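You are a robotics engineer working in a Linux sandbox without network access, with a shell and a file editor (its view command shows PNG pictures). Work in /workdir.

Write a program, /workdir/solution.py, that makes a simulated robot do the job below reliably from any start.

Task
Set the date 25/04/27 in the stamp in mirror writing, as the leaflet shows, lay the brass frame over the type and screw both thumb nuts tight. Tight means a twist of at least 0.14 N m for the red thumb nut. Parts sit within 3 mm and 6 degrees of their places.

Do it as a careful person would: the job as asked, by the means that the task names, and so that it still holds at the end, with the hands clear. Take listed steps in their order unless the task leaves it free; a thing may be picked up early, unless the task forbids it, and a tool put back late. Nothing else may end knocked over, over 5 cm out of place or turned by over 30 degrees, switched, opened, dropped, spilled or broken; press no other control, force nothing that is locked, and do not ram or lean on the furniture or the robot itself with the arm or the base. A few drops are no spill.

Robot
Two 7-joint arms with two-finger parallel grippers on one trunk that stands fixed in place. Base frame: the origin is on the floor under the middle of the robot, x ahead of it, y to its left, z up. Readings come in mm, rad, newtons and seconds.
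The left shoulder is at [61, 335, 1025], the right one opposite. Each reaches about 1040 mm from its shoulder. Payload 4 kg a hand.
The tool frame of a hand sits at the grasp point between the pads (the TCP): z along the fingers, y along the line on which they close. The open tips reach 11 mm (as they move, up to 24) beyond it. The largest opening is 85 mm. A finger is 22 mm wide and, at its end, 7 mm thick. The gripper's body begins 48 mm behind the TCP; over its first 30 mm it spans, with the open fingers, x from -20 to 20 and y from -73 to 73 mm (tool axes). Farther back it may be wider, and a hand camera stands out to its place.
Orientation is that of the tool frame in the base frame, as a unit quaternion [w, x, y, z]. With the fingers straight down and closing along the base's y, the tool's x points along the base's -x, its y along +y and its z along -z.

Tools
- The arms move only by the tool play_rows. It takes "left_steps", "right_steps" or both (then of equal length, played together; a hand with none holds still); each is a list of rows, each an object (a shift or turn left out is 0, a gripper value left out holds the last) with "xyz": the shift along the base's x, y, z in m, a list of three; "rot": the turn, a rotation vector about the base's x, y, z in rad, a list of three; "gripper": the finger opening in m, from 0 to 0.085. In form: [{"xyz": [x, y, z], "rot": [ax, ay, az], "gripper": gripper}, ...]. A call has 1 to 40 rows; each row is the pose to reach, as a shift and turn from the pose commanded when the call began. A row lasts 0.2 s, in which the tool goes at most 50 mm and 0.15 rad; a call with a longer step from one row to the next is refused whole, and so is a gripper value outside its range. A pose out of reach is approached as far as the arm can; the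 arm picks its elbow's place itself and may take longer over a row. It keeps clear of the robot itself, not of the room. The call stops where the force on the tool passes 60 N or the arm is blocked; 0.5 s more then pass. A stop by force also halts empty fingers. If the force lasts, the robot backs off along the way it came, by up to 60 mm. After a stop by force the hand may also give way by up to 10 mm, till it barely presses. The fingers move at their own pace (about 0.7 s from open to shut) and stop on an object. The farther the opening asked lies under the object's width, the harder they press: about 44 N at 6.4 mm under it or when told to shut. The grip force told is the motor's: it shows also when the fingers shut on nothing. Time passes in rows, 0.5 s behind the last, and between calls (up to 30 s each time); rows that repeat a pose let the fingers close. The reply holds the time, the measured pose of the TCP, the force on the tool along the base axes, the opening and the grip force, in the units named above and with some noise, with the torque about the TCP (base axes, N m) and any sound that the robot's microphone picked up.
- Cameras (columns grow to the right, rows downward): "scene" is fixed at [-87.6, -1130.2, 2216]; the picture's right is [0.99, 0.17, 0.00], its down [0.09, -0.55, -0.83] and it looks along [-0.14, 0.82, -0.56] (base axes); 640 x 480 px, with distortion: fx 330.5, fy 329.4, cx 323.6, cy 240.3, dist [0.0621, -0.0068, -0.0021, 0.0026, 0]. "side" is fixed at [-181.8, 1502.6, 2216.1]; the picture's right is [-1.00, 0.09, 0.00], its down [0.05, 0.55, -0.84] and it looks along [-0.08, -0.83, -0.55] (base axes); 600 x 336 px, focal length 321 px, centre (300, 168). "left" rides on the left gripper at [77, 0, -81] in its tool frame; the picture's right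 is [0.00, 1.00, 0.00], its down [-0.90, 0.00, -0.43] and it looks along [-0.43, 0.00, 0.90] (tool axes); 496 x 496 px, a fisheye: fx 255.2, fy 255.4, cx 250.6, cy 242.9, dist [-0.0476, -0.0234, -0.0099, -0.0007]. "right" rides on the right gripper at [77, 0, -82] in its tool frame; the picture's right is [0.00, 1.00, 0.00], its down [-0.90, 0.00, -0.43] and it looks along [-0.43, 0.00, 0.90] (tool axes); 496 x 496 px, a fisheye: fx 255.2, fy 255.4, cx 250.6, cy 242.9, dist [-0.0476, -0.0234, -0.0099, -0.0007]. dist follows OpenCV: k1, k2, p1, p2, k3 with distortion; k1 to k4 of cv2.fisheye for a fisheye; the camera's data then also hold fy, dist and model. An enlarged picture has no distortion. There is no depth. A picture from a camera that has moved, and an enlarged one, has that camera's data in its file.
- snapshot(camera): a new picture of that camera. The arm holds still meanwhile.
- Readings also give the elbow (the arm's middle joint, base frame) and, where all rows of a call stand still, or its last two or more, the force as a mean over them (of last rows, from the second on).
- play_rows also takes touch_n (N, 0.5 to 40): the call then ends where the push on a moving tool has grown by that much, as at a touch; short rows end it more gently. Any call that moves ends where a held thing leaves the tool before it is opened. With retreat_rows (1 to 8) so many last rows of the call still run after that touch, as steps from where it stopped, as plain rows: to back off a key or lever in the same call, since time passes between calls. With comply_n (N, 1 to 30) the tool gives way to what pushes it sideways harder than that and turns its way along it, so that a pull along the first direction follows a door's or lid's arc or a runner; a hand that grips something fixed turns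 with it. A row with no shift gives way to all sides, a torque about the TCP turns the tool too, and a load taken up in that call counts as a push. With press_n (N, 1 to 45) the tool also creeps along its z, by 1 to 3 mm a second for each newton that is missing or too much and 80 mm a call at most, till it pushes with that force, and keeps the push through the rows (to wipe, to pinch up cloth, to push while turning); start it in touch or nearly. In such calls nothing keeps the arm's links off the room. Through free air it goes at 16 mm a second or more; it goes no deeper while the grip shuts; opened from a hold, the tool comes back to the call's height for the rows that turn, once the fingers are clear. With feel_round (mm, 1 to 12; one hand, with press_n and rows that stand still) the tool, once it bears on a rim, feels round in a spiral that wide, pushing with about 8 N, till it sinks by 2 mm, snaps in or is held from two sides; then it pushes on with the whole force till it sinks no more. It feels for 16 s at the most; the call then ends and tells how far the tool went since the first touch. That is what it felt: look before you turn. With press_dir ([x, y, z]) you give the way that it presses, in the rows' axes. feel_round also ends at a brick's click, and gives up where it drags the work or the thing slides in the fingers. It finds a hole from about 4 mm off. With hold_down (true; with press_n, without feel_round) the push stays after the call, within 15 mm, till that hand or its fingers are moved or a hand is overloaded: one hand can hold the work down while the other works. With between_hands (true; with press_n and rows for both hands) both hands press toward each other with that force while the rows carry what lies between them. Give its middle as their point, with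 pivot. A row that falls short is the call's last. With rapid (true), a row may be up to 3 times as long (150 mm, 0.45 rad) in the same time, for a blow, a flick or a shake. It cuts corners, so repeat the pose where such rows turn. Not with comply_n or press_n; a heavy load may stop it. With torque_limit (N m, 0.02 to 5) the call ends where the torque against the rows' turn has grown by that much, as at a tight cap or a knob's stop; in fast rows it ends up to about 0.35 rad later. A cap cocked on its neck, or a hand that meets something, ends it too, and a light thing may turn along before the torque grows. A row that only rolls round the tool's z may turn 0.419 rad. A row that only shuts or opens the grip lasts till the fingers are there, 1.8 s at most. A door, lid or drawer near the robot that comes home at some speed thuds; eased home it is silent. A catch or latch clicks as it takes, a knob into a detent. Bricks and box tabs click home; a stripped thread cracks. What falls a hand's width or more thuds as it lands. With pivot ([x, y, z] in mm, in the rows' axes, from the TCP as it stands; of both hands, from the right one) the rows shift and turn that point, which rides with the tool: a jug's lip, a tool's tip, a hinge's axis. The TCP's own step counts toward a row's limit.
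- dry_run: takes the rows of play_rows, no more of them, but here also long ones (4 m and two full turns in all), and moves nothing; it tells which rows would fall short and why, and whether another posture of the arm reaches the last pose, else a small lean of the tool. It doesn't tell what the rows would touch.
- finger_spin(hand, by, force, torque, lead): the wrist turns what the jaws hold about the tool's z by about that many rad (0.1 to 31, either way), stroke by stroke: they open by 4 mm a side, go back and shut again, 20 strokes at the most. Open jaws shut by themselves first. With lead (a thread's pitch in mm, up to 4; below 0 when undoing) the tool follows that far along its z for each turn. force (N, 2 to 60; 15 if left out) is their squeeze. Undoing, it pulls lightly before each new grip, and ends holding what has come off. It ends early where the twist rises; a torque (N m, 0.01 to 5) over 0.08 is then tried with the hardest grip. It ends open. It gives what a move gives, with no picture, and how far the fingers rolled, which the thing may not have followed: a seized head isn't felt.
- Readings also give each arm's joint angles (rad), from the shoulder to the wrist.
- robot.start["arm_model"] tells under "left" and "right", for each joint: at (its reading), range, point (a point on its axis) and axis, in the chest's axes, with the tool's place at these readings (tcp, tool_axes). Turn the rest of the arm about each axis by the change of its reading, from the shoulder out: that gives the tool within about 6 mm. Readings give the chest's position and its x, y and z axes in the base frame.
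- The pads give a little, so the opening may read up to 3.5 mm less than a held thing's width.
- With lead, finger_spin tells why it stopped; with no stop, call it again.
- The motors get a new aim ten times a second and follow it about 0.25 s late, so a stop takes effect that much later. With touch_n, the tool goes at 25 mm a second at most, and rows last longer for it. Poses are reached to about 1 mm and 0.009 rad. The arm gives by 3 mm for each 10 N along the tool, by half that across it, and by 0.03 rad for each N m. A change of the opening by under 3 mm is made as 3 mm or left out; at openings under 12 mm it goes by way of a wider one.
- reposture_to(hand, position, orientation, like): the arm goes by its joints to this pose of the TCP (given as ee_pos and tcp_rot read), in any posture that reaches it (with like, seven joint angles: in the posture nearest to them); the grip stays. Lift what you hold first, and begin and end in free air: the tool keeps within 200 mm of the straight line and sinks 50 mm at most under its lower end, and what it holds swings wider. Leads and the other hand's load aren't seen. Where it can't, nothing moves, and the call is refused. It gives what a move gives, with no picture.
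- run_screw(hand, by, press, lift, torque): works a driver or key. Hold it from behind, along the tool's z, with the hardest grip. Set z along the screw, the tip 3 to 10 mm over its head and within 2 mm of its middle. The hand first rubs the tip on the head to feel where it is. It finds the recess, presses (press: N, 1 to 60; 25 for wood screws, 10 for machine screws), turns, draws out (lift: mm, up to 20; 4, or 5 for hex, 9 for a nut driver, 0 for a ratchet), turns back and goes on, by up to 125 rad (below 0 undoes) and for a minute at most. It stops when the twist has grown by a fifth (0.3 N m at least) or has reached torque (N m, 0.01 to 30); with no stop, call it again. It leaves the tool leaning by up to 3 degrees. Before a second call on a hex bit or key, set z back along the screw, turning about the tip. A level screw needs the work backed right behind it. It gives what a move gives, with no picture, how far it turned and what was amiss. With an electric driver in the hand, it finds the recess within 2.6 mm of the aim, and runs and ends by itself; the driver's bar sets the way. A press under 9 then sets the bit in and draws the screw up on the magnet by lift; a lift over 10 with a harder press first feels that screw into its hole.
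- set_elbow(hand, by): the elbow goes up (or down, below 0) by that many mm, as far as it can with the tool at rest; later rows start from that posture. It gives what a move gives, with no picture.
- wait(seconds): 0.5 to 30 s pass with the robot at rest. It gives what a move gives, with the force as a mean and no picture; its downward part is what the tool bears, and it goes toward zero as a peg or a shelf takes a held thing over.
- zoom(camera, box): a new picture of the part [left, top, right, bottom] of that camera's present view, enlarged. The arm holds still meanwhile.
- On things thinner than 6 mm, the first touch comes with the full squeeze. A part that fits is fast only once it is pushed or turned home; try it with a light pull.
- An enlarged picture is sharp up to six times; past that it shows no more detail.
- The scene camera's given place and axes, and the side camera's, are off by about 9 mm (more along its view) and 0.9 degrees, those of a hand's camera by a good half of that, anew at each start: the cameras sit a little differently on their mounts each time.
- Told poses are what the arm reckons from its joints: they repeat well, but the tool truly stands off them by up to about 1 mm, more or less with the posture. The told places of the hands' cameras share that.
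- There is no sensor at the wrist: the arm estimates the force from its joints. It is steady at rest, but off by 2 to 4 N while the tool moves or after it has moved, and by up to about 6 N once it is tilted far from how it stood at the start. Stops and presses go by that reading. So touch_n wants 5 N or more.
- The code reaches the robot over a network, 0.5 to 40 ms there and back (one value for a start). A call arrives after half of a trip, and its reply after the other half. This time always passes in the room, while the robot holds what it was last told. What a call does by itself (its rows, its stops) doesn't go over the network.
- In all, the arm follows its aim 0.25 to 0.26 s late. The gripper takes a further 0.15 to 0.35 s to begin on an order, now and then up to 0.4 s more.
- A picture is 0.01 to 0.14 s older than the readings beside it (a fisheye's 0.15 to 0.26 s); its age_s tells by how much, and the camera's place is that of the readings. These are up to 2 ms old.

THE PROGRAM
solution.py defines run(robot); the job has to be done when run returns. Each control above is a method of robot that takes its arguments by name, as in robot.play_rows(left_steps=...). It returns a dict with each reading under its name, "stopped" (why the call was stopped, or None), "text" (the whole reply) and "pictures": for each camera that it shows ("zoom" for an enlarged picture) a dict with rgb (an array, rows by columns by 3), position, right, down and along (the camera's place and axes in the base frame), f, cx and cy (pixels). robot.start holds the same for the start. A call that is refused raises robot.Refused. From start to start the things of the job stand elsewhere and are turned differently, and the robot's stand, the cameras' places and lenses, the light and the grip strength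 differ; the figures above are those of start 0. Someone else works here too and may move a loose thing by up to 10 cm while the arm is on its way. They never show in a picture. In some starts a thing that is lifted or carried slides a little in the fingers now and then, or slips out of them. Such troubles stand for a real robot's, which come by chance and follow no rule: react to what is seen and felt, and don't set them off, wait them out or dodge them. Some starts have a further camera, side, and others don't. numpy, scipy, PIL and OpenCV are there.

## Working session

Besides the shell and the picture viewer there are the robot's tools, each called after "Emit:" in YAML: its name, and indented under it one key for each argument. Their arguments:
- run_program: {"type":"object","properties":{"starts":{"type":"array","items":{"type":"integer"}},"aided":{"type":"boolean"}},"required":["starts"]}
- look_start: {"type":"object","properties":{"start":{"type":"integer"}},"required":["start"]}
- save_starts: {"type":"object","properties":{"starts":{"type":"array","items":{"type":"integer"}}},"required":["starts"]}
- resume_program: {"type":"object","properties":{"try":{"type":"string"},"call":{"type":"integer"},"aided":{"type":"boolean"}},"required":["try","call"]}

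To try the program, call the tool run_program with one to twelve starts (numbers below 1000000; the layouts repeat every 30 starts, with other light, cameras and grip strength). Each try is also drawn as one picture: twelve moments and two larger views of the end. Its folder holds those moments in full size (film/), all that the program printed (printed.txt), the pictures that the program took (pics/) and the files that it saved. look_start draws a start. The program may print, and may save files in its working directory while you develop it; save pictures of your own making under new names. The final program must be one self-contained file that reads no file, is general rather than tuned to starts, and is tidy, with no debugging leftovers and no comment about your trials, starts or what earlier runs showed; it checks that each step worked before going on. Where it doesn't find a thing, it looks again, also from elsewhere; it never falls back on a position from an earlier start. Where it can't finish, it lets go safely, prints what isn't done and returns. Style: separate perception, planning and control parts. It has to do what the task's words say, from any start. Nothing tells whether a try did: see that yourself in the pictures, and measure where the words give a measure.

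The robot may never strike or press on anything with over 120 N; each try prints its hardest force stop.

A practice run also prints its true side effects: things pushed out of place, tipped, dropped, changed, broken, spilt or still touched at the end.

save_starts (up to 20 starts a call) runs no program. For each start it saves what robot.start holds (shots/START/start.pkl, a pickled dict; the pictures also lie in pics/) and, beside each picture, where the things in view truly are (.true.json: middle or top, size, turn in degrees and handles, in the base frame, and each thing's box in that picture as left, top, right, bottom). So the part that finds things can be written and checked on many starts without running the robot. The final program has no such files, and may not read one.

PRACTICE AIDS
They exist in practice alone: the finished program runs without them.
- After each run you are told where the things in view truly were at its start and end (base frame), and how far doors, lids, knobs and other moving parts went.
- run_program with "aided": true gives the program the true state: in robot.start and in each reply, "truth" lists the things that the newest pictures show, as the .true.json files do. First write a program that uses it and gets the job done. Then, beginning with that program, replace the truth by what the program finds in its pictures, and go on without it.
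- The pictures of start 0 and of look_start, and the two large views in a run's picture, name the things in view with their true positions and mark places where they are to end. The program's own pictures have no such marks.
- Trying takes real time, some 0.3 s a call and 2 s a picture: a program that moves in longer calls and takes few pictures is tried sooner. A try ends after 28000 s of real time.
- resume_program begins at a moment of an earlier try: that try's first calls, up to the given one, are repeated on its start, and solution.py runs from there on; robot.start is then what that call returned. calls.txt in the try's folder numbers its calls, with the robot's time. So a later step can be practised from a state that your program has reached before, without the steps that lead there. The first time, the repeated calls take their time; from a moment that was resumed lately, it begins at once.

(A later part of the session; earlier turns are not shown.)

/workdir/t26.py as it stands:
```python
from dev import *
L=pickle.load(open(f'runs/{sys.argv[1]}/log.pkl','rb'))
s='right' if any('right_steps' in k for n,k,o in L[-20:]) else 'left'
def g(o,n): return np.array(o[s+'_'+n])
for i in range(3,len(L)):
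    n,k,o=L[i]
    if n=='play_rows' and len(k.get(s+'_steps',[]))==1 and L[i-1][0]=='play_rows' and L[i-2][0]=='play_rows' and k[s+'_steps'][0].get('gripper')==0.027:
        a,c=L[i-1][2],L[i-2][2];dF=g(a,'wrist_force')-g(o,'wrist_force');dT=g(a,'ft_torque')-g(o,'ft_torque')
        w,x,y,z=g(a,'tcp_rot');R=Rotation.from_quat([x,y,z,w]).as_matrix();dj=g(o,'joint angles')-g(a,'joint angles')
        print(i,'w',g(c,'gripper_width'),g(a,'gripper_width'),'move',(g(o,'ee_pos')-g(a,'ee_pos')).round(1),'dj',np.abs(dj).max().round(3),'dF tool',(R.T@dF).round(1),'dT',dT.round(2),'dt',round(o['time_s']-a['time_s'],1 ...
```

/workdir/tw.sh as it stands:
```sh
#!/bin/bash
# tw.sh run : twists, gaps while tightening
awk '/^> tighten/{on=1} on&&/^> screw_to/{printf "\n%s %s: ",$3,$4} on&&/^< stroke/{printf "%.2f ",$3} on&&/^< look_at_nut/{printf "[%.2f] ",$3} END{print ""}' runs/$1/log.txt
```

```bash
cd /workdir && cat src/g_job.py
```

```text
# ======================================================================================
# The job's steps
# ======================================================================================

# Searches as (ranges, freedom): for a stamp that should not have moved, and for one that may have.
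STAMP_NEAR = ([2, 2, 0, 0, 0, 0], [2, 2, 0.3, 0, 0, 0.004])
STAMP_FAR = ([9, 9, 0, 0, 0, 0.06], [5, 5, 0.3, 0, 0, 0.05])
# Sideways offsets for renewed tries at a fit, in the holder's axes.
PROBES = [(0, 0), (0, 0), (0.5, 0), (-0.5, 0), (0, 0.5), (0, -0.5), (1, 0), (-1, 0), (0, 1), (0, -1)]
SNUG_TWIST, TIGHT_TWIST = 0.095, 0.185       # N m; the job asks for 0.14


class Kind:
    """How one kind of part is held. `freedom` tells how well its pose between the fingers is known."""

    def __init__(self, name, height, radius, widths, opening, outline=None, freedom=None):
        self.name, self.height, self.radius = name, height, radius
        self.widths, self.opening, self.outline, self.freedom = widths, opening, outline, freedom

    def fits(self, opening):
        return self.widths[0] < opening < self.widths[1]


TYPES = {character: Kind(f"type '{character}'", TYPE_HEIGHT, 14.0, (14.5, 18.5), 26.0, type_outline(character),
                         [1, 0.2, 0.3, 0.002, 0.005, 0.003]) for character in DATE}
A_FRAME = Kind("frame", FRAME_THICKNESS, FRAME_HALF[0], (33.0, 38.0), 46.0, FRAME, [1, 0.5, 0.5, 0.01, 0.02, 0.01])
A_NUT = Kind("nut", NUT_HEIGHT, NUT_RADIUS, (17.0, 22.5), 28.0, NUT, [1, 0.3, 0.3, 0, 0, 0])
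A_HOLDER = Kind("holder", HOLDER_HEIGHT, HOLDER_HALF[0], (34.0, 50.0), 50.0)


class Job:
    def __init__(self, robot):
        self.robot = robot
        self.arm = self.bench = None
        self.load = self.held = None        # the kind of part in the hand, and its pose there
        self.surveys = 0
        self.types_set, self.frame_laid, self.tight = 0, False, False
        self.nuts_on, self.nuts_down = set(), set()     # as ends of the holder, 1 and -1

    # ---- the whole job

    def do(self):
        """Goes step by step; after a step that failed it frees the hand and looks at everything anew."""
        self.take_position()
        failures = 0
        while not self.tight:
            try:
                if failures or not self.surveys:
                    self.put_down()
                    self.look_round()
                    self.bring_holder_near()
                self.next_step()
                failures = 0
            except (Trouble, self.robot.Refused) as trouble:
                failures += 1
                if failures == 6 or self.surveys > 20:
                    raise
                print(f"Looking again: {trouble}.")

    def next_step(self):
        if self.types_set < len(DATE):
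            self.set_type()
        elif not self.frame_laid:
            self.lay_frame()
        elif self.nuts_on - self.nuts_down:
            self.run_nut_down(max(self.nuts_on - self.nuts_down))
        elif len(self.nuts_on) < 2:
            self.put_nut_on(max({1, -1} - self.nuts_on))
        else:
            self.tighten()

    def undone(self):
        steps = [(self.types_set == len(DATE), f"setting the characters {DATE[self.types_set:]}"),
                 (self.frame_laid, "laying the frame"), (len(self.nuts_on) == 2, "putting on both nuts"),
                 (self.tight, "tightening the nuts")]
        return [name for done, name in steps if not done]

    def withdraw(self):
        """Sets down what is still in the hand and takes the hand clear."""
        self.put_down()
        self.go(survey_poses(self.arm.shoulder, self.bench.mat, 0)[1])

    # ---- moving and handling

    def go(self, goal, opening=None):
        arm = self.arm
        arm.move(*travel_path(arm.shoulder, arm.aim, goal, self.bench.table + TRAVEL_HEIGHT), opening=opening)

    def go_look(self, pose, back, height):
        tool = tool_pose(transform(pose, [back, 0, height]), yaw_of(pose))
        self.go(within_reach(self.arm.shoulder, tool), FULL_OPENING)

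    def holds(self):
        return self.load.fits(self.arm.opening)

    def grasp(self, kind, grip, part):
        self.arm.move(grip, pace=5.0, rest=1, touch_n=14.0)
        self.arm.set_fingers(0.0)
        self.load, self.held = kind, centred(np.linalg.inv(self.arm.tool) @ part)
        if not self.holds():
            width = self.arm.opening
            self.release()
            raise Trouble(f"the fingers shut to {width} mm instead of on the {kind.name}")

    def release(self):
        self.arm.set_fingers(max(self.load.opening, self.arm.opening + 6))
        self.load = self.held = None

    def tool_for(self, part):
        return part @ np.linalg.inv(self.held)

    def set_down(self, part):
        """Lowers the load to this pose by touch and lets go."""
        goal = self.tool_for(part)
        self.go(shifted(goal, GRIP_LIFT * UP))
        for _ in range(3):
            if self.arm.lower(goal, 2.0, pace=2.0) < 5:
                break
        self.release()

    def set_aside(self, keep_free=()):
        """Puts the load down on the nearest free place of the table, and tells its pose there."""
        part = self.arm.tool @ self.held
        part = level_pose([*part[:2, 3], self.bench.table + self.load.height], yaw_of(part))
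        shift = self.bench.free_shift(part, self.tool_for(part), self.load.opening, self.load.radius, keep_free)
        self.set_down(shifted(part, shift))
        return shifted(part, shift)

    def put_down(self):
        """Frees the hand: the frame goes back to where it lay, a smaller part to a free place."""
        if self.load is None or not self.holds():
            self.load = self.held = None
        elif self.load is A_FRAME:
            self.set_down(self.bench.frame)
        elif self.load is A_NUT:
            self.set_aside()
        else:
            self.bench.strays.append(self.set_aside())

    # ---- finding the things

    def take_position(self):
        """Finds the mat, parks the arm that is farther from it and calibrates the other's camera."""
        arms = [Arm(self.robot, side) for side in ("left", "right")]
        views = [arm.view_of(arm.lens) for arm in arms]
        for spin in (0.7, -1.4, None):
            mat = find_mat(views)
            if mat is not None:
                break
            if spin is None:
                raise Trouble("the mat is not to be seen")
            for arm in arms:
                arm.move(tool_pose(arm.aim[:3, 3], yaw_and_lean(arm.aim)[0] + spin))
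                views.append(arm.snapshot())
        arm, idle = sorted(arms, key=lambda arm: np.linalg.norm(arm.shoulder - mat[:3, 3]))
        self.arm, self.bench = arm, Bench(mat, arm.shoulder)
        idle.move(*parking_path(idle.shoulder, idle.tool, mat))
        for pose in survey_poses(arm.shoulder, mat, 0):
            self.go(pose)
            if arm.calibrate():
                return
        raise Trouble("the hand's camera does not show the fingers clearly")

    def stamp(self):
        return stamp_outline(self.types_set, self.frame_laid, self.nuts_on)

    def look_round(self):
        """Looks over the whole table and finds every part anew."""
        arm, bench, views = self.arm, self.bench, []
        self.surveys += 1
        for pose in survey_poses(arm.shoulder, bench.mat, self.surveys - 1):
            self.go(pose, FULL_OPENING)
            views.append(arm.snapshot())
        survey = Survey(views, bench.mat)
        self.find_stamp(survey)
        bench.rack, bench.types = next(iter(survey.racks()), None), []
        bench.nuts = survey.nuts([(bench.holder, [((-104, -22, -HOLDER_HEIGHT), (104, 22, THREAD_START))])])
        bench.frame = None if self.frame_laid else next(iter(survey.frames()), None)
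        if bench.rest is None:
            bench.rest = bench.frame

    def find_stamp(self, survey):
        """Finds the holder, and sees whether a type or the frame has got into place meanwhile."""
        bench, was_laid = self.bench, self.frame_laid
        known = [] if bench.holder is None else [bench.holder]
        options = [] if self.nuts_on else [(False, guess) for guess in survey.holders() + known]
        if self.types_set == len(DATE):
            options = [(True, guess) for guess in survey.frames(HOLDER_HEIGHT + FRAME_SEAT)] + options
        for self.frame_laid, guess in options:
            guess = at_height(guess, bench.table + HOLDER_HEIGHT)
            view = self.look_at_holder(facing(guess, yaw_of(bench.holder)) if known else guess)
            if view:
                self.types_set = max(self.types_set, characters_set(view, bench.holder))
                return
        self.frame_laid = was_laid
        raise Trouble("the holder is not to be seen")

    def look_at_holder(self, guess):
        """Measures the holder, and with it the table's height. Returns the picture if the holder is there."""
        bench, (ranges, freedom) = self.bench, STAMP_FAR
        self.go_look(guess, 0, 85)
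        view = self.arm.zoom(transform(guess, box_corners((-116, -32, 0), (116, 32, 20))))
        fit = measure(view, self.stamp(), guess, ranges, freedom)
        freedom = [5, 5, 0.3 if self.types_set else 3, 0, 0, 0.05]
        fit = measure(view, self.stamp(), fit.pose, np.divide(ranges, 4), freedom)
        if not fit.good:
            return None
        bench.holder = fit.pose
        bench.mat = at_height(bench.mat, fit.pose[2, 3] - HOLDER_HEIGHT)
        return view

    def inspect(self):
        """Checks from above that the stamp is where it was, with all that has been put on it."""
        view = self.look_at_holder(self.bench.holder)
        if not view or characters_set(view, self.bench.holder) < self.types_set:
            raise Trouble("the stamp does not look as it should")

    def track_stamp(self, view):
        solids = [(view.tool @ self.held, self.load.outline.boxes)] if self.load else []
        fit = track(view, self.stamp(), self.bench.holder, STAMP_NEAR, STAMP_FAR, solids)
        if not fit.good:
            raise Trouble("the holder is no longer where it was")
        self.bench.holder = fit.pose

    def track_load(self, view):
        if not self.holds():
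            raise Trouble(f"the {self.load.name} is no longer in the hand")
        fit = track_held(view, self.load.outline, view.tool @ self.held, self.load.freedom)
        if not fit.good:
            raise Trouble(f"the {self.load.name} does not sit in the hand as it did")
        self.held = np.linalg.inv(view.tool) @ fit.pose

    def hover(self, seat, lift, low, high):
        """Holds the load over its seat and measures it in a picture of this box round the seat."""
        self.go(self.tool_for(shifted(self.bench.holder @ seat, lift * UP)))
        view = self.arm.zoom(transform(self.bench.holder @ seat, box_corners(low, (*high, lift))))
        self.track_load(view)
        return view

    # ---- making the holder workable

    def bring_holder_near(self):
        bench = self.bench
        for _ in range(3):
            if bench.holder_workable():
                return
            spot, in_way = bench.holder_spot()
            for nut in in_way:
                self.shift_nut(nut, [(spot, HOLDER_HALF)])
            if in_way:
                self.inspect()
            self.carry_holder(spot)
            if not self.look_at_holder(spot):
                raise Trouble("the holder is not where it was set down")

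    def carry_holder(self, spot):
        arm, bench = self.arm, self.bench
        grip = reachable_grip(arm.shoulder, bench.holder[:3, 3] - 22 * UP, yaw_of(bench.holder), 44.0, rise=22.0)
        self.go(shifted(grip, GRIP_LIFT * UP), 66.0)
        self.track_stamp(arm.zoom(transform(bench.holder, box_corners((-110, -28, 0), (20, 28, 20)))))
        lift = bench.lift_between(bench.holder, spot) * UP
        self.grasp(A_HOLDER, grip, bench.holder)
        goal = finger_pose(spot[:3, 3] - 22 * UP, yaw_of(spot), 44.0)
        try:
            arm.move(within_reach(arm.shoulder, shifted(grip, lift), 0.0), shifted(goal, lift), pace=10.0)
        finally:
            arm.lower(at_height(arm.aim, goal[2, 3]), 6.0, force=10.0, pace=2.5)
            self.release()

    # ---- the types

    def set_type(self):
        arm, bench = self.arm, self.bench
        character, seat = DATE[self.types_set], type_seat(self.types_set)
        self.pick_type(character)
        self.insert_type(seat)
        self.go(shifted(arm.aim, 35 * UP))
        view = arm.zoom(transform(bench.holder @ seat, box_corners((-40, -22, -FACE_SEAT), (14, 22, 0))))
        if not shows_character(view, bench.holder @ seat, character):
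            raise Trouble("the type does not sit in its pocket")
        self.types_set += 1

    def read_rack(self):
        bench = self.bench
        if bench.rack is None:
            raise Trouble("the rack is not to be seen")
        faces = at_height(bench.rack, bench.table + RACK_FLOOR + TYPE_HEIGHT)
        self.go_look(faces, 50, 130)
        views = [self.arm.zoom(transform(faces, box_corners((side * 125, -60, 0), (side * -10, 60, 0))))
                 for side in (-1, 1)]
        bench.types = read_types(views, faces, RACK_HALF)

    def pick_type(self, character):
        arm, bench, kind = self.arm, self.bench, TYPES[character]
        if not bench.types:
            self.read_rack()
        bench.types = [(character, pose) for pose in bench.strays] + bench.types
        bench.strays = []
        guess = next((pose for name, pose in bench.types if name == character), None)
        if guess is None:
            raise Trouble(f"no {kind.name} is to be seen")
        self.go(shifted(self.type_grip(guess), 23 * UP), 30.0)
        view = arm.zoom(transform(guess, box_corners((-16, -20, -TYPE_HEIGHT), (16, 20, 0))))
        fit = measure(view, kind.outline, guess, [4, 4, 0, 0, 0, 0.1], [3, 3, 0.3, 0, 0, 0.1])
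        if not fit.good or not shows_character(view, fit.pose, character):
            raise Trouble(f"the {kind.name} is no longer where it was")
        bench.types = [(name, pose) for name, pose in bench.types if pose is not guess]
        self.grasp(kind, self.type_grip(fit.pose), fit.pose)

    def type_grip(self, pose):
        return reachable_grip(self.arm.shoulder, transform(pose, [-2.5, 0, -15.5]), yaw_of(pose), 2 * STEM_HALF[1])

    def insert_type(self, seat):
        self.track_stamp(self.hover(seat, TYPE_HEIGHT + 6, (-50, -24, -FACE_SEAT), (14, 24)))
        for probe in PROBES:
            self.track_stamp(self.hover(seat, POCKET_DEPTH + 7, (-45, -22, -FACE_SEAT), (11, 22)))
            goal = self.tool_for(self.bench.holder @ seat @ make_pose([*probe, 0]))
            if self.arm.lower(goal, 2.0) < POCKET_DEPTH - 5:
                return self.release()
        raise Trouble("the type does not go into its pocket")

    # ---- the frame

    def lay_frame(self):
        """The frame hides the holder, so that is measured first and then only checked through the window."""
        arm, bench, seat = self.arm, self.bench, make_pose(FRAME_SEAT * UP)
        self.inspect()
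        self.pick_frame()
        clear = FACE_SEAT - FRAME_SEAT + FRAME_THICKNESS
        self.hover(seat, clear + 14, (-112, -26, 0), (30, 26))
        for probe in PROBES:
            view = self.hover(seat, clear + 5, (-108, -24, 0), (30, 24))
            if not all(shows_character(view, bench.holder @ type_seat(index), DATE[index]) for index in (5, 6)):
                raise Trouble("the holder is no longer where it was")
            goal = self.tool_for(bench.holder @ seat @ make_pose([*probe, 0]))
            lowest = bench.holder[2, 3] + 1.0 + tip_length(2 * FRAME_HALF[1])       # the tips stay over the holder
            if arm.lower(at_height(goal, max(goal[2, 3], lowest)), 0.0) < 4:
                self.release()
                self.frame_laid = True
                return self.inspect()
        raise Trouble("the frame does not go over the types")

    def pick_frame(self):
        arm, bench = self.arm, self.bench
        if bench.frame is None:
            raise Trouble("the frame is not to be seen")
        self.go(shifted(self.frame_grip(bench.frame), 50 * UP), 45.0)
        view = arm.zoom(transform(bench.frame, box_corners((-116, -28, 0), (60, 28, 0))))
        fit = measure(view, FRAME, bench.frame, [9, 5, 0, 0, 0, 0.05], [5, 5, 1, 0, 0, 0.05])
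        if not fit.good:
            raise Trouble("the frame is no longer where it was")
        bench.frame = bench.rest = fit.pose
        self.grasp(A_FRAME, self.frame_grip(fit.pose), fit.pose)

    def frame_grip(self, pose):
        tips = [*pose[:2, 3], max(pose[2, 3] - 12, self.bench.table + 1)]
        return reachable_grip(self.arm.shoulder, np.array(tips), yaw_of(pose), 2 * FRAME_HALF[1], rise=18.0)

    # ---- the nuts

    def pick_nut(self, guess, grip):
        arm, bench = self.arm, self.bench
        if grip is None:
            raise Trouble("there is no room to take the nut")
        self.go(shifted(grip, 26 * UP), NUT_OPENING)
        nut = level_pose(guess[:3, 3], yaw_and_lean(grip)[0])
        view = arm.zoom(transform(nut, box_corners((-22, -22, -NUT_HEIGHT), (22, 22, 0))))
        fit = measure(view, NUT, nut, [7, 7, 0, 0, 0, 0], [5, 5, 0.3, 0, 0, 0])
        if not fit.good:
            raise Trouble("the nut is no longer where it was")
        self.grasp(A_NUT, shifted(grip, (fit.pose - nut)[:3, 3]), fit.pose)
        bench.nuts = [other for other in bench.nuts if other is not guess]

    def shift_nut(self, nut, keep_free=()):
        """Moves a nut to a free place within easy reach."""
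        bench = self.bench
        self.pick_nut(nut, bench.nut_grip(nut))
        bench.nuts.append(self.set_aside(keep_free))
        return bench.nuts[-1]

    def put_nut_on(self, end):
        arm, bench = self.arm, self.bench
        bench.frame = None
        if not bench.nuts:
            raise Trouble("no loose nut is to be seen")
        nut = min(bench.nuts, key=lambda nut: distance(nut, bench.stud(end)))
        if bench.nut_grip(nut, upright=True) is None:
            nut = self.shift_nut(nut)
        self.pick_nut(nut, bench.nut_grip(nut, upright=True))
        seat = nut_seat(end, THREAD_START) @ level_pose([0, 0, 0], bench.stroke_yaw(end) - yaw_of(bench.holder))
        for probe in PROBES:
            view = self.hover(seat, 28, (-45, -24, FRAME_SEAT - THREAD_START), (14, 24))
            self.track_stamp(view)
            stud = measure(view, STUD, bench.stud(end), [1, 1, 0, 0, 0, 0], [0.6, 0.6, 0, 0, 0, 0],
                           [(view.tool @ self.held, NUT.boxes)])
            goal = self.tool_for(bench.holder @ seat @ make_pose([*probe, 0]))
            goal = shifted(goal, (stud.pose - bench.stud(end))[:3, 3] * stud.good)
            arm.follow([shifted(goal, 10 * UP)], pace=5.0, rest=0, touch_n=12.0)
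            if arm.lower(goal, 3.0, pace=1.0) < 2:
                self.release()
                self.nuts_on.add(end)
                return
        raise Trouble("the nut does not go onto its stud")

    def look_at_nut(self, end, swing=0.0):
        """Measures how far a nut stands over the frame. The holder may have turned along by up to `swing`."""
        arm, bench = self.arm, self.bench
        yaw = bench.stroke_yaw(end)
        self.go(shifted(stroke_pose(bench.stud(end), yaw, 0.0), 18 * UP), STROKE_OPENING)
        seat = nut_seat(end) @ level_pose([0, 0, 0], yaw - yaw_of(bench.holder))
        view = arm.zoom(transform(bench.holder @ seat, box_corners((-50, -24, -NUT_HEIGHT), (22, 24, 6))))
        bench.holder = follow_turn(view, self.stamp(), bench.holder, nut_seat(end), -swing)
        self.track_stamp(view)
        gap = nut_gap(view, bench.holder @ seat)
        if gap is None:
            self.nuts_on.discard(end)
            raise Trouble("the nut is not on its stud")
        arm.move(stroke_pose(bench.stud(end), bench.stroke_yaw(end), 0.0), pace=5.0, rest=1, touch_n=14.0)
        return gap

    def stroke(self, end, start, stop, press):
        """Takes the nut and turns it, aiming `press` mm too low so that the holder stays put.

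        Tells the twist at the end: the torque that goes when the fingers open and nothing else moves.
        """
        arm, stud, yaw = self.arm, self.bench.stud(end), self.bench.stroke_yaw(end)
        back = angles(wrap(yaw_and_lean(arm.aim)[0] - yaw), start)
        stopped = arm.play([stroke_pose(stud, yaw, angle) for angle in [*back, start, start]], {-1: 0.0})
        if not stopped and A_NUT.fits(arm.opening):
            stopped = arm.play([stroke_pose(stud, yaw, angle, press) for angle in [start, *angles(start, stop)]])
        width, twist, tool = arm.opening, arm.twist, arm.tool
        arm.set_fingers(STROKE_OPENING)
        if stopped or not A_NUT.fits(width):
            raise Trouble("the fingers did not get hold of the nut")
        return twist - arm.twist if np.linalg.norm((arm.tool - tool)[:3, 3]) < 0.8 else 0.0

    def run_nut_down(self, end):
        """Runs a nut down to just over the frame; a lone tight nut would tip the frame."""
        for _ in range(6):
            strokes = int((self.look_at_nut(end) - 0.1) / THREAD_PITCH * 2 * np.pi / LONG_SWING)
            if strokes < 2:
                return self.nuts_down.add(end)
            for _ in range(min(strokes, 16)):
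                if self.stroke(end, LONG_SWING / 2, -LONG_SWING / 2, 5.0) > SNUG_TWIST:
                    break
        raise Trouble("the nut does not run down its thread")

    def screw_to(self, end, twist):
        """Turns a nut in small steps till it takes this twist. Going back by one flat keeps the pads on flats."""
        steps, press = np.linspace(NUT_FLAT / 2, -NUT_FLAT / 2, 4), 9.0
        self.look_at_nut(end)
        for _ in range(12):
            yaw = yaw_of(self.bench.holder)
            reached = any(self.stroke(end, start, stop, press) > twist for start, stop in zip(steps, steps[1:]))
            self.look_at_nut(end, NUT_FLAT)
            if reached:
                return
            if abs(wrap(yaw_of(self.bench.holder) - yaw)) > 0.1:
                press = min(press + 5.0, 19.0)
        raise Trouble("the nut does not get tight")

    def tighten(self):
        """Tightens the nuts by turns, so that the frame stays flat; the last round confirms both."""
        for twist in (SNUG_TWIST, TIGHT_TWIST, TIGHT_TWIST):
            for end in (-1, 1):
                self.screw_to(end, twist)
        self.inspect()
        self.tight = True


def run(robot):
    job = Job(robot)
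    try:
        job.do()
    except (Trouble, robot.Refused) as trouble:
        print(f"Stopped: {trouble}. Not done: {', '.join(job.undone())}.")
    try:
        if job.bench:
            job.withdraw()
    except (Trouble, robot.Refused) as trouble:
        print(f"The hand could not be taken clear: {trouble}")
```

```bash
cd /workdir && ./tw.sh 016_start80; ./tw.sh 016_start81; python3 t26.py 016_start80 | tail -70
```

```text
[-1, 0.095]: [0.18] 0.02 0.01 -0.01 [0.03] -0.01 -0.01 0.02 [-0.07] 0.01 0.02 0.02 [-0.22] 0.02 0.02 0.05 [-0.36] 0.04 0.07 0.09 [-0.45] 0.09 0.18 [-0.52] 
[1, 0.095]: [0.17] 0.02 0.02 0.05 [0.06] -0.02 0.07 0.08 [-0.07] 0.06 0.10 [-0.14] 
[-1, 0.185]: [-0.50] 0.25 [-0.49] 
[1, 0.185]: [-0.08] 0.12 0.16 0.20 [-0.19] 
[-1, 0.185]: [-0.44] 0.13 0.01 0.32 [1.89] 
[1, 0.185]: [-0.24] 0.21 [-0.22] 
[-1, 0.095]: [-0.41] 0.33 [-0.43] 
[1, 0.095]: [-0.20] 0.27 [-0.25] 
[-1, 0.185]: [-0.42] 0.28 [-0.40] 
[1, 0.185]: [-0.26] 0.29 [-0.27] 
[-1, 0.185]: [-0.44] 0.18 0.13 0.28 [1.82] 
[1, 0.185]: [-0.29] 0.15 0.32 [-0.32] 

[-1, 0.095]: [0.14] 0.00 0.00 -0.01 [-0.01] 0.00 0.00 0.01 [-0.11] -0.01 0.02 0.02 [-0.22] 0.05 0.01 0.03 [-0.37] 0.05 0.06 0.11 [-0.49] 
[1, 0.095]: [0.19] 0.03 0.03 0.05 [0.64] 0.06 0.12 [-0.05] 
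[-1, 0.185]: [-0.47] 0.14 0.25 [-0.44] 
[1, 0.185]: [-0.03] 0.09 0.11 0.15 [-0.13] 0.19 [-0.19] 
[-1, 0.185]: [-0.47] 0.30 [-0.46] 
[1, 0.185]: [2.40] 0.26 [2.42] 
246 w 20.9 20.9 move [-0.1  0.  -0.1] dj 0.002 dF tool [-2.7  0.6 -7.2] dT [0.   0.13 0.03] dt 1.6
249 w 19.1 19.1 move [0.  0.  0.1] dj 0.002 dF tool [-2.8  0.5 -7.5] dT [-0.02  0.1   0.03] dt 2.0
252 w 20.9 20.9 move [-0.1  0.  -0.1] dj 0.002 dF tool [-3.1  0.6 -6.9] dT [-0.01  0.12  0.02] dt 1.6
255 w 20.0 20.0 move [-0.1  0.  -0.1] dj 0.002 dF tool [-2.7  0.5 -7.2] dT [-0.04  0.07  0.02] dt 1.5
258 w 20.5 20.5 move [-0.1  0.  -0.1] dj 0.001 dF tool [-2.8  0.5 -6.8] dT [-0.04  0.11  0.02] dt 1.6
261 w 20.9 20.9 move [0. 0. 0.] dj 0.002 dF tool [-2.8  0.2 -6.9] dT [0.01 0.12 0.01] dt 1.6
264 w 20.0 19.6 move [-0.1  0.  -0.1] dj 0.001 dF tool [-2.6  0.5 -7. ] dT [-0.03  0.09  0.02] dt 1.5
267 w 20.9 20.9 move [-0.1 -0.1 -0.1] dj 0.002 dF tool [-1.1 -0.1 -6.6] dT [0.04 0.13 0.  ] dt 1.6
270 w 19.6 19.6 move [-0.1  0.  -0.1] dj 0.002 dF tool [-2.2  0.  -7.3] dT [0.02 0.11 0.01] dt 1.6
273 w 20.9 20.9 move [0. 0. 0.] dj 0.002 dF tool [-0.1 -0.3 -6.1] dT [0.04 0.19 0.  ] dt 1.9
276 w 20.5 20.5 move [-0.1  0.   0. ] dj 0.004 dF tool [-2.5 -0.1 -6.6] dT [-0.13  0.02  0.01] dt 1.8
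279 w 20.5 20.5 move [0. 0. 0.] dj 0.002 dF tool [-2.9  0.  -6.7] dT [-0.03  0.09  0.02] dt 1.6
282 w 20.9 20.9 move [-0.1 -0.1 -0.1] dj 0.002 dF tool [-2.6  0.  -7.1] dT [-0.02  0.09  0.01] dt 1.5
285 w 19.6 19.6 move [-0.1  0.  -0.1] dj 0.002 dF tool [-2.3 -0.  -6.9] dT [-0.02  0.11  0.03] dt 1.5
288 w 20.9 20.9 move [-0.1 -0.1 -0.1] dj 0.002 dF tool [-1.6  0.3 -5.5] dT [-0.02  0.09  0.01] dt 1.6
291 w 20.0 20.0 move [0. 0. 0.] dj 0.002 dF tool [-2.8  0.3 -6.9] dT [-0.03  0.09  0.02] dt 2.0
297 w 20.9 20.9 move [-0.1  0.   0. ] dj 0.002 dF tool [-3.1  0.5 -6.8] dT [0.01 0.12 0.02] dt 1.9
300 w 20.9 20.9 move [-0.1  0.  -0.1] dj 0.002 dF tool [-1.3  0.9 -6. ] dT [-0.03  0.07  0.02] dt 1.5
303 w 20.0 20.0 move [ 0.  -0.1 -0.1] dj 0.004 dF tool [-1.   0.9 -6.7] dT [-0.04  0.06  0.02] dt 1.6
306 w 20.9 20.9 move [0. 0. 0.] dj 0.002 dF tool [-1.3  1.2 -6.3] dT [0.   0.15 0.03] dt 1.9
309 w 19.6 19.6 move [0. 0. 0.] dj 0.002 dF tool [-1.2  1.  -6.6] dT [-0.01  0.13  0.  ] dt 1.5
312 w 20.9 20.9 move [-0.1  0.  -0.1] dj 0.002 dF tool [-1.7  1.2 -6.4] dT [0.02 0.13 0.02] dt 1.4
315 w 20.5 20.5 move [0. 0. 0.] dj 0.002 dF tool [-3.   0.4 -7. ] dT [0.   0.09 0.  ] dt 1.5
318 w 20.5 20.5 move [0. 0. 0.] dj 0.002 dF tool [-1.4  1.2 -6.7] dT [ 0.01  0.12 -0.01] dt 1.9
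321 w 20.9 20.9 move [0. 0. 0.] dj 0.002 dF tool [-2.1  0.9 -6.3] dT [-0.02  0.12  0.03] dt 1.9
324 w 19.6 19.6 move [ 0.  -0.1 -0.1] dj 0.004 dF tool [-1.4  1.2 -6.8] dT [0.01 0.08 0.  ] dt 1.8
327 w 20.9 20.9 move [-0.1  0.  -0.2] dj 0.002 dF tool [-2.5  0.6 -7.1] dT [0.01 0.09 0.  ] dt 1.5
330 w 20.0 19.6 move [0. 0. 0.] dj 0.002 dF tool [-3.5  0.5 -6.8] dT [0.   0.1  0.02] dt 1.5
339 w 20.9 20.9 move [0. 0. 0.] dj 0.004 dF tool [ -4.3  -2.9 -12. ] dT [0.   0.21 0.02] dt 1.6
342 w 20.9 20.9 move [ 0.  -0.1  0.1] dj 0.002 dF tool [ -4.7  -2.6 -12. ] dT [0.02 0.18 0.01] dt 1.9
345 w 20.9 20.9 move [0.  0.1 0. ] dj 0.002 dF tool [ -5.5  -0.  -12.2] dT [ 0.06  0.2  -0.01] dt 1.5
351 w 20.9 20.9 move [0. 0. 0.] dj 0.004 dF tool [ -4.3  -4.4 -12.2] dT [-0.01  0.17 -0.01] dt 1.5
354 w 20.9 20.9 move [0. 0. 0.] dj 0.003 dF tool [ -4.5  -2.6 -11.7] dT [-0.01  0.18 -0.01] dt 1.6
357 w 20.9 20.9 move [0. 0. 0.] dj 0.001 dF tool [ -4.9  -0.7 -11.8] dT [-0.03  0.22  0.02] dt 1.6
363 w 20.9 20.9 move [0. 0. 0.] dj 0.002 dF tool [ -4.4  -3.2 -11.5] dT [-0.01  0.22  0.01] dt 1.6
366 w 20.9 20.9 move [0. 0. 0.] dj 0.002 dF tool [ -4.7  -2.3 -11.8] dT [0.01 0.21 0.02] dt 1.6
369 w 20.9 20.9 move [-0.1  0.1 -0.1] dj 0.002 dF tool [ -5.4  -0.4 -12. ] dT [-0.02  0.18  0.02] dt 1.5
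375 w 20.9 20.9 move [0.1 0.  0.1] dj 0.003 dF tool [ -3.5  -2.7 -11.9] dT [0.02 0.22 0.02] dt 1.9
378 w 20.9 20.9 move [-0.1  0.  -0.1] dj 0.003 dF tool [ -3.9  -2.1 -11.9] dT [0.   0.21 0.02] dt 1.5
381 w 20.9 20.9 move [0.  0.1 0. ] dj 0.001 dF tool [ -4.7  -0.1 -10.3] dT [0.01 0.13 0.05] dt 1.5
387 w 20.9 20.9 move [0.  0.  0.1] dj 0.002 dF tool [ -4.1  -2.8 -11.5] dT [0.01 0.19 0.04] dt 1.7
390 w 20.9 20.9 move [0.  0.1 0. ] dj 0.002 dF tool [ -4.5  -1.9 -11.9] dT [0.01 0.22 0.07] dt 1.6
393 w 20.9 20.5 move [0.  0.1 0. ] dj 0.002 dF tool [-2.7  0.4 -9.1] dT [-0.08  0.1   0.09] dt 1.6
399 w 20.5 19.6 move [ 0.   0.  -0.1] dj 0.002 dF tool [ -2.   -2.2 -11.2] dT [-0.02  0.13  0.09] dt 1.5
402 w 19.6 19.1 move [0. 0. 0.] dj 0.002 dF tool [ -4.5  -1.9 -11.3] dT [-0.05  0.14  0.18] dt 1.5
411 w 20.5 20.5 move [-0.1  0.1  0. ] dj 0.002 dF tool [ -3.1  -3.  -14.8] dT [0.02 0.08 0.02] dt 2.0
414 w 20.5 19.6 move [0.  0.1 0. ] dj 0.002 dF tool [ -3.   -2.9 -12.5] dT [ 0.04 -0.06  0.02] dt 1.5
417 w 19.6 19.6 move [0. 0. 0.] dj 0.002 dF tool [ -4.4  -1.3 -14.9] dT [0.07 0.05 0.05] dt 1.9
423 w 19.6 19.6 move [ 0.   0.2 -0.2] dj 0.002 dF tool [ -1.1  -2.2 -14.7] dT [ 0.29 -0.03 -0.02] dt 1.9
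426 w 19.6 19.1 move [-0.1  0.1  0. ] dj 0.003 dF tool [ -4.   -1.3 -15.8] dT [0.16 0.06 0.07] dt 1.5
429 w 19.1 19.1 move [-0.1  0.  -0.1] dj 0.003 dF tool [ -4.4  -1.1 -15.1] dT [0.01 0.06 0.08] dt 1.6
435 w 19.6 19.6 move [-0.1  0.1  0. ] dj 0.002 dF tool [ -3.6  -3.1 -15.2] dT [0.09 0.09 0.06] dt 1.6
438 w 19.6 19.1 move [-0.2  0.1 -0.1] dj 0.002 dF tool [ -3.1  -1.4 -15.3] dT [0.05 0.16 0.1 ] dt 1.6
447 w 20.9 20.9 move [0.  0.  0.1] dj 0.0 dF tool [  0.8  -0.3 -10.2] dT [0.1  0.11 0.25] dt 1.9
456 w 20.9 20.9 move [0. 0. 0.] dj 0.002 dF tool [ -5.2  -3.6 -16.7] dT [0.05 0.15 0.12] dt 2.3
459 w 20.9 20.9 move [ 0.  -0.1  0. ] dj 0.003 dF tool [ -5.6  -1.9 -16. ] dT [0.1  0.03 0.16] dt 1.5
462 w 20.9 20.9 move [0.  0.2 0. ] dj 0.002 dF tool [ -7.    1.  -16.7] dT [0.06 0.09 0.2 ] dt 1.5
471 w 20.9 20.9 move [-0.1  0.   0. ] dj 0.002 dF tool [-1.1 -0.3 -9.6] dT [-0.06  0.14  0.13] dt 1.5
474 w 20.9 19.6 move [ 0.  -0.1  0. ] dj 0.004 dF tool [ -1.4   0.1 -10.3] dT [0.05 0.1  0.01] dt 1.9
477 w 19.1 19.6 move [ 0.   0.  -0.1] dj 0.003 dF tool [  0.1  -1.2 -10.2] dT [0.11 0.06 0.32] dt 1.6
486 w 20.9 20.9 move [ 0.  -0.1  0. ] dj 0.002 dF tool [ -5.8  -1.8 -16.7] dT [0.04 0.14 0.21] dt 1.8
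505 w 20.9 20.9 move [0. 0. 0.] dj 0.001 dF tool [ 0.4 -1.1 -9.2] dT [0.07 0.06 0.33] dt 1.6
514 w 19.6 19.6 move [-0.1  0.1  0. ] dj 0.002 dF tool [ -4.6   1.7 -16.4] dT [-0.06  0.12  0.27] dt 1.6
523 w 20.9 20.9 move [0.  0.  0.1] dj 0.002 dF tool [-0.2 -0.9 -9.5] dT [-0.04  0.    0.28] dt 1.9
532 w 20.5 19.6 move [-0.1  0.   0. ] dj 0.002 dF tool [ -1.6   1.3 -13.7] dT [-0.05  0.07  0.29] dt 1.6
541 w 20.9 20.9 move [-0.1  0.1 -0.1] dj 0.002 dF tool [ -1.    1.5 -10.6] dT [-0.06  0.12  0.18] dt 1.5
544 w 20.9 19.1 move [0. 0. 0.] dj 0.002 dF tool [ -2.4   2.1 -11.2] dT [-0.02 -0.02  0.13] dt 1.9
547 w 19.1 19.6 move [0.  0.  0.1] dj 0.001 dF tool [ 1.6 -1.3 -7.7] dT [-0.02 -0.1   0.28] dt 1.6
556 w 20.9 19.1 move [0. 0. 0.] dj 0.002 dF tool [ -2.2   2.3 -13.5] dT [-0.18  0.03  0.15] dt 1.5
559 w 19.6 19.6 move [ 0.  -0.1  0. ] dj 0.002 dF tool [ -4.1   5.5 -16.3] dT [-0.08  0.16  0.32] dt 1.6
```

```bash
cd /workdir && cat src/f_control.py src/a_parts.py; ls runs/016_start80
```

```text
# ======================================================================================
# Control: one arm, its fingers and its camera
# ======================================================================================

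class Arm:
    def __init__(self, robot, side):
        self.robot, self.side = robot, side
        self.reading = robot.start
        self.lens = robot.start["pictures"][side]
        self.shoulder = shoulder_of(robot.start, side)
        self.mount = np.linalg.inv(self.tool) @ told_camera(self.lens)
        self.told_mount = self.mount
        self.aim = self.tool

    # ---- readings

    def read(self, name):
        return self.reading[f"{self.side}_{name}"]

    @property
    def tool(self):
        w, x, y, z = self.read("tcp_rot")
        return make_pose(self.read("ee_pos"), Rotation.from_quat([x, y, z, w]).as_matrix())

    @property
    def opening(self):
        return self.read("gripper_width")

    @property
    def twist(self):
        return self.read("ft_torque")[2]

    @property
    def winding(self):
        """How far the last joint has turned the tool from the middle of its range, about the upward axis."""
        return self.read("joint angles")[6] * (1 if self.side == "right" else -1)

    # ---- pictures

    def view_of(self, picture):
        rotation = told_camera(picture)[:3, :3] @ self.told_mount[:3, :3].T
        tool = make_pose(self.tool[:3, 3], rotation)
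        return View(picture, tool @ self.mount, tool, self.opening)

    def calibrate(self):
        """Measures how the camera sits on the hand; tells whether that worked."""
        self.mount = self.told_mount
        views = [self.zoom(transform(self.tool, box_corners((-22, side * 30, -36), (22, side * 60, 22))))
                 for side in (-1, 1)]
        fit = fit_fingers(views)
        if fit.quality > 0.8:
            self.mount = np.linalg.inv(fit.pose) @ views[0].camera
        return fit.quality > 0.8

    def snapshot(self):
        return self.view_of(self.robot.snapshot(camera=self.side)["pictures"][self.side])

    def zoom(self, points):
        """An enlarged picture that shows these points."""
        box = zoom_box(self.lens, self.tool @ self.mount, np.array(points))
        return self.view_of(self.robot.zoom(camera=self.side, box=box)["pictures"]["zoom"])

    # ---- motion

    def play(self, poses, fingers=None, **options):
        """Plays the poses as one call's rows and tells why the arm stopped early, or None.

        Rows count from the commanded pose, which `aim` keeps track of. `fingers` maps rows to openings.
        """
        start = self.aim
        rows = [{"xyz": ((pose[:3, 3] - start[:3, 3]) / 1000).tolist(),
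                 "rot": turn_vector(pose[:3, :3] @ start[:3, :3].T).tolist()} for pose in poses]
        for row, opening in (fingers or {}).items():
            rows[row]["gripper"] = float(opening) / 1000
        self.reading = self.robot.play_rows(**{f"{self.side}_steps": rows}, **options)
        stopped = self.reading["stopped"]
        if not stopped:
            self.aim = poses[-1]
        elif "row's line" in self.reading["text"]:
            way = poses[-1][:3, 3] - start[:3, 3]
            self.aim = shifted(start, way * ((self.tool - start)[:3, 3] @ way) / (way @ way))
        else:
            self.aim = self.tool
        return stopped

    def follow(self, waypoints, opening=None, pace=40.0, rest=2, **options):
        """Goes straight from waypoint to waypoint and rests at the last, so that pictures are true."""
        here, winding, poses = self.aim, self.winding, []
        for there in waypoints:
            leg, winding = plan_leg(self.shoulder, here, there, winding, pace)
            poses += leg + [there]
            here = there
        for part in split_path(self.aim, poses[:-1] + [here] * rest):
            stopped = self.play(part, None if opening is None else {0: opening}, **options)
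            if stopped:
                return stopped
            opening = None
        return None

    def move(self, *waypoints, **options):
        """A move through free air; where it ends shows how well the commanded pose is known."""
        for _ in range(3):
            stopped = self.follow(waypoints, **options)
            if stopped:
                raise Trouble(f"the arm was stopped: {stopped}")
            error = difference(self.aim, self.tool)
            if np.linalg.norm(error[:3]) < 2.5 and np.linalg.norm(error[3:]) < 0.025:
                self.aim = self.aim @ nudge(0.15 * error)
                return
            self.aim, waypoints = self.tool, waypoints[-1:]
        raise Trouble("the arm did not get to its goal")

    def lower(self, goal, beyond, force=7.0, pace=1.5):
        """Sinks straight down on this pose and a little beyond; tells how high over it the tool stopped."""
        waypoints = [at_height(goal, self.aim[2, 3] - 1), shifted(goal, -beyond * UP)]
        self.follow(waypoints, pace=pace, rest=0, touch_n=force)
        return self.tool[2, 3] - goal[2, 3]

    def set_fingers(self, opening):
        self.play([self.aim], {0: opening})


"""Sets a date in a stamp in mirror writing, lays the clamp frame on and tightens both thumb nuts.

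The file has five parts: dimensions, perception, planning, control and the job's steps.
Lengths are in mm and angles in rad. A pose is a 4 x 4 matrix in the robot's base frame.
"""
import cv2
import numpy as np
from scipy.spatial.transform import Rotation

# ======================================================================================
# Dimensions and geometry
# ======================================================================================

DATE = "25/04/27"
TABLE_HEIGHT = 720.0      # nominal; the height that counts is measured
MAT_HALF = (299.0, 168.0)     # the part of the green mat that lies free in front of the leaflet
BESIDE_MAT = 170.0        # the table goes on to the right of the mat

# Each part's origin is the middle of its top face, with x along its row or its length.
HOLDER_HEIGHT, HOLDER_HALF = 33.6, (104.0, 22.0)
POCKET_PITCH, POCKET_HALF, POCKET_DEPTH = 18.0, (7.57, 12.03), 9.5
STUD_X, STUD_HEIGHT = 89.0, 17.45
TYPE_HEIGHT, STEM_HEIGHT, STEM_HALF, FOOT_HALF = 31.0, 19.0, (7.0, 8.5), (7.0, 11.5)
RACK_HALF, RACK_FLOOR = (118.0, 54.0), 8.0
FRAME_HALF, FRAME_THICKNESS, WINDOW_HALF = (104.0, 18.0), 5.0, (71.5, 9.5)
REST_HALF, REST_HEIGHT = (64.0, 25.0), 10.0
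NUT_RADIUS, NUT_HEIGHT, THREAD_PITCH = 10.5, 12.0, 1.0
NUT_FLAT = np.pi / 4      # between the pads a nut behaves like an octagon

# Heights of the parts' top faces over the holder's, once they are in place.
FACE_SEAT = TYPE_HEIGHT - POCKET_DEPTH
FRAME_SEAT = FACE_SEAT - STEM_HEIGHT + FRAME_THICKNESS
NUT_SEAT = FRAME_SEAT + NUT_HEIGHT
THREAD_START = NUT_SEAT + 5.5

FULL_OPENING = 85.0
UP = np.array([0.0, 0.0, 1.0])
FINGERS_DOWN = np.diag([-1.0, 1.0, -1.0])


def tip_length(opening):
    """How far the finger tips reach beyond the TCP; they swing on 57.5 mm links."""
    return np.sqrt(57.5 ** 2 - (opening / 2 - 5.6) ** 2) - 33.0


def make_pose(position, rotation=np.eye(3)):
    pose = np.eye(4)
    pose[:3, :3], pose[:3, 3] = rotation, position
    return pose


def turn(vector):
    return Rotation.from_rotvec(vector).as_matrix()


def turn_vector(rotation):
    return Rotation.from_matrix(rotation).as_rotvec()


def level_pose(position, yaw=0.0):
    return make_pose(position, turn(UP * yaw))


def nudge(delta):
    """The pose for a shift (first three values) and a turn (last three)."""
    return make_pose(delta[:3], turn(delta[3:]))


def difference(pose, other):
    """The nudge that takes `pose` to `other`, in the axes of `pose`."""
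    between = np.linalg.inv(pose) @ other
    return np.r_[between[:3, 3], turn_vector(between[:3, :3])]


def shifted(pose, by):
    return make_pose(pose[:3, 3] + by, pose[:3, :3])


def at_height(pose, height):
    return shifted(pose, (height - pose[2, 3]) * UP)


def distance(pose, other):
    """The distance between two poses as seen from above."""
    return np.linalg.norm(pose[:2, 3] - other[:2, 3])


def transform(pose, points):
    return np.asarray(points, float) @ pose[:3, :3].T + pose[:3, 3]


def yaw_of(pose):
    return np.arctan2(pose[1, 0], pose[0, 0])


def wrap(angle, period=2 * np.pi):
    return (angle + period / 2) % period - period / 2


def heading(yaw):
    return np.array([np.cos(yaw), np.sin(yaw), 0.0])


def box_corners(low, high):
    return np.array([[x, y, z] for x in (low[0], high[0]) for y in (low[1], high[1])
                     for z in (low[2], high[2])], float)


def type_seat(index):
    """Mirror writing runs from right to left, so the first character lies at the holder's +x end."""
    return make_pose([(3.5 - index) * POCKET_PITCH, 0, FACE_SEAT])


def nut_seat(end, height=NUT_SEAT):
    return make_pose([end * STUD_X, 0, height])


class Trouble(Exception):
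    """A step did not work out."""


calls.txt
film
film.png
fits.pkl
log.pkl
log.txt
pics
printed.txt
solution.py
states.pkl
```

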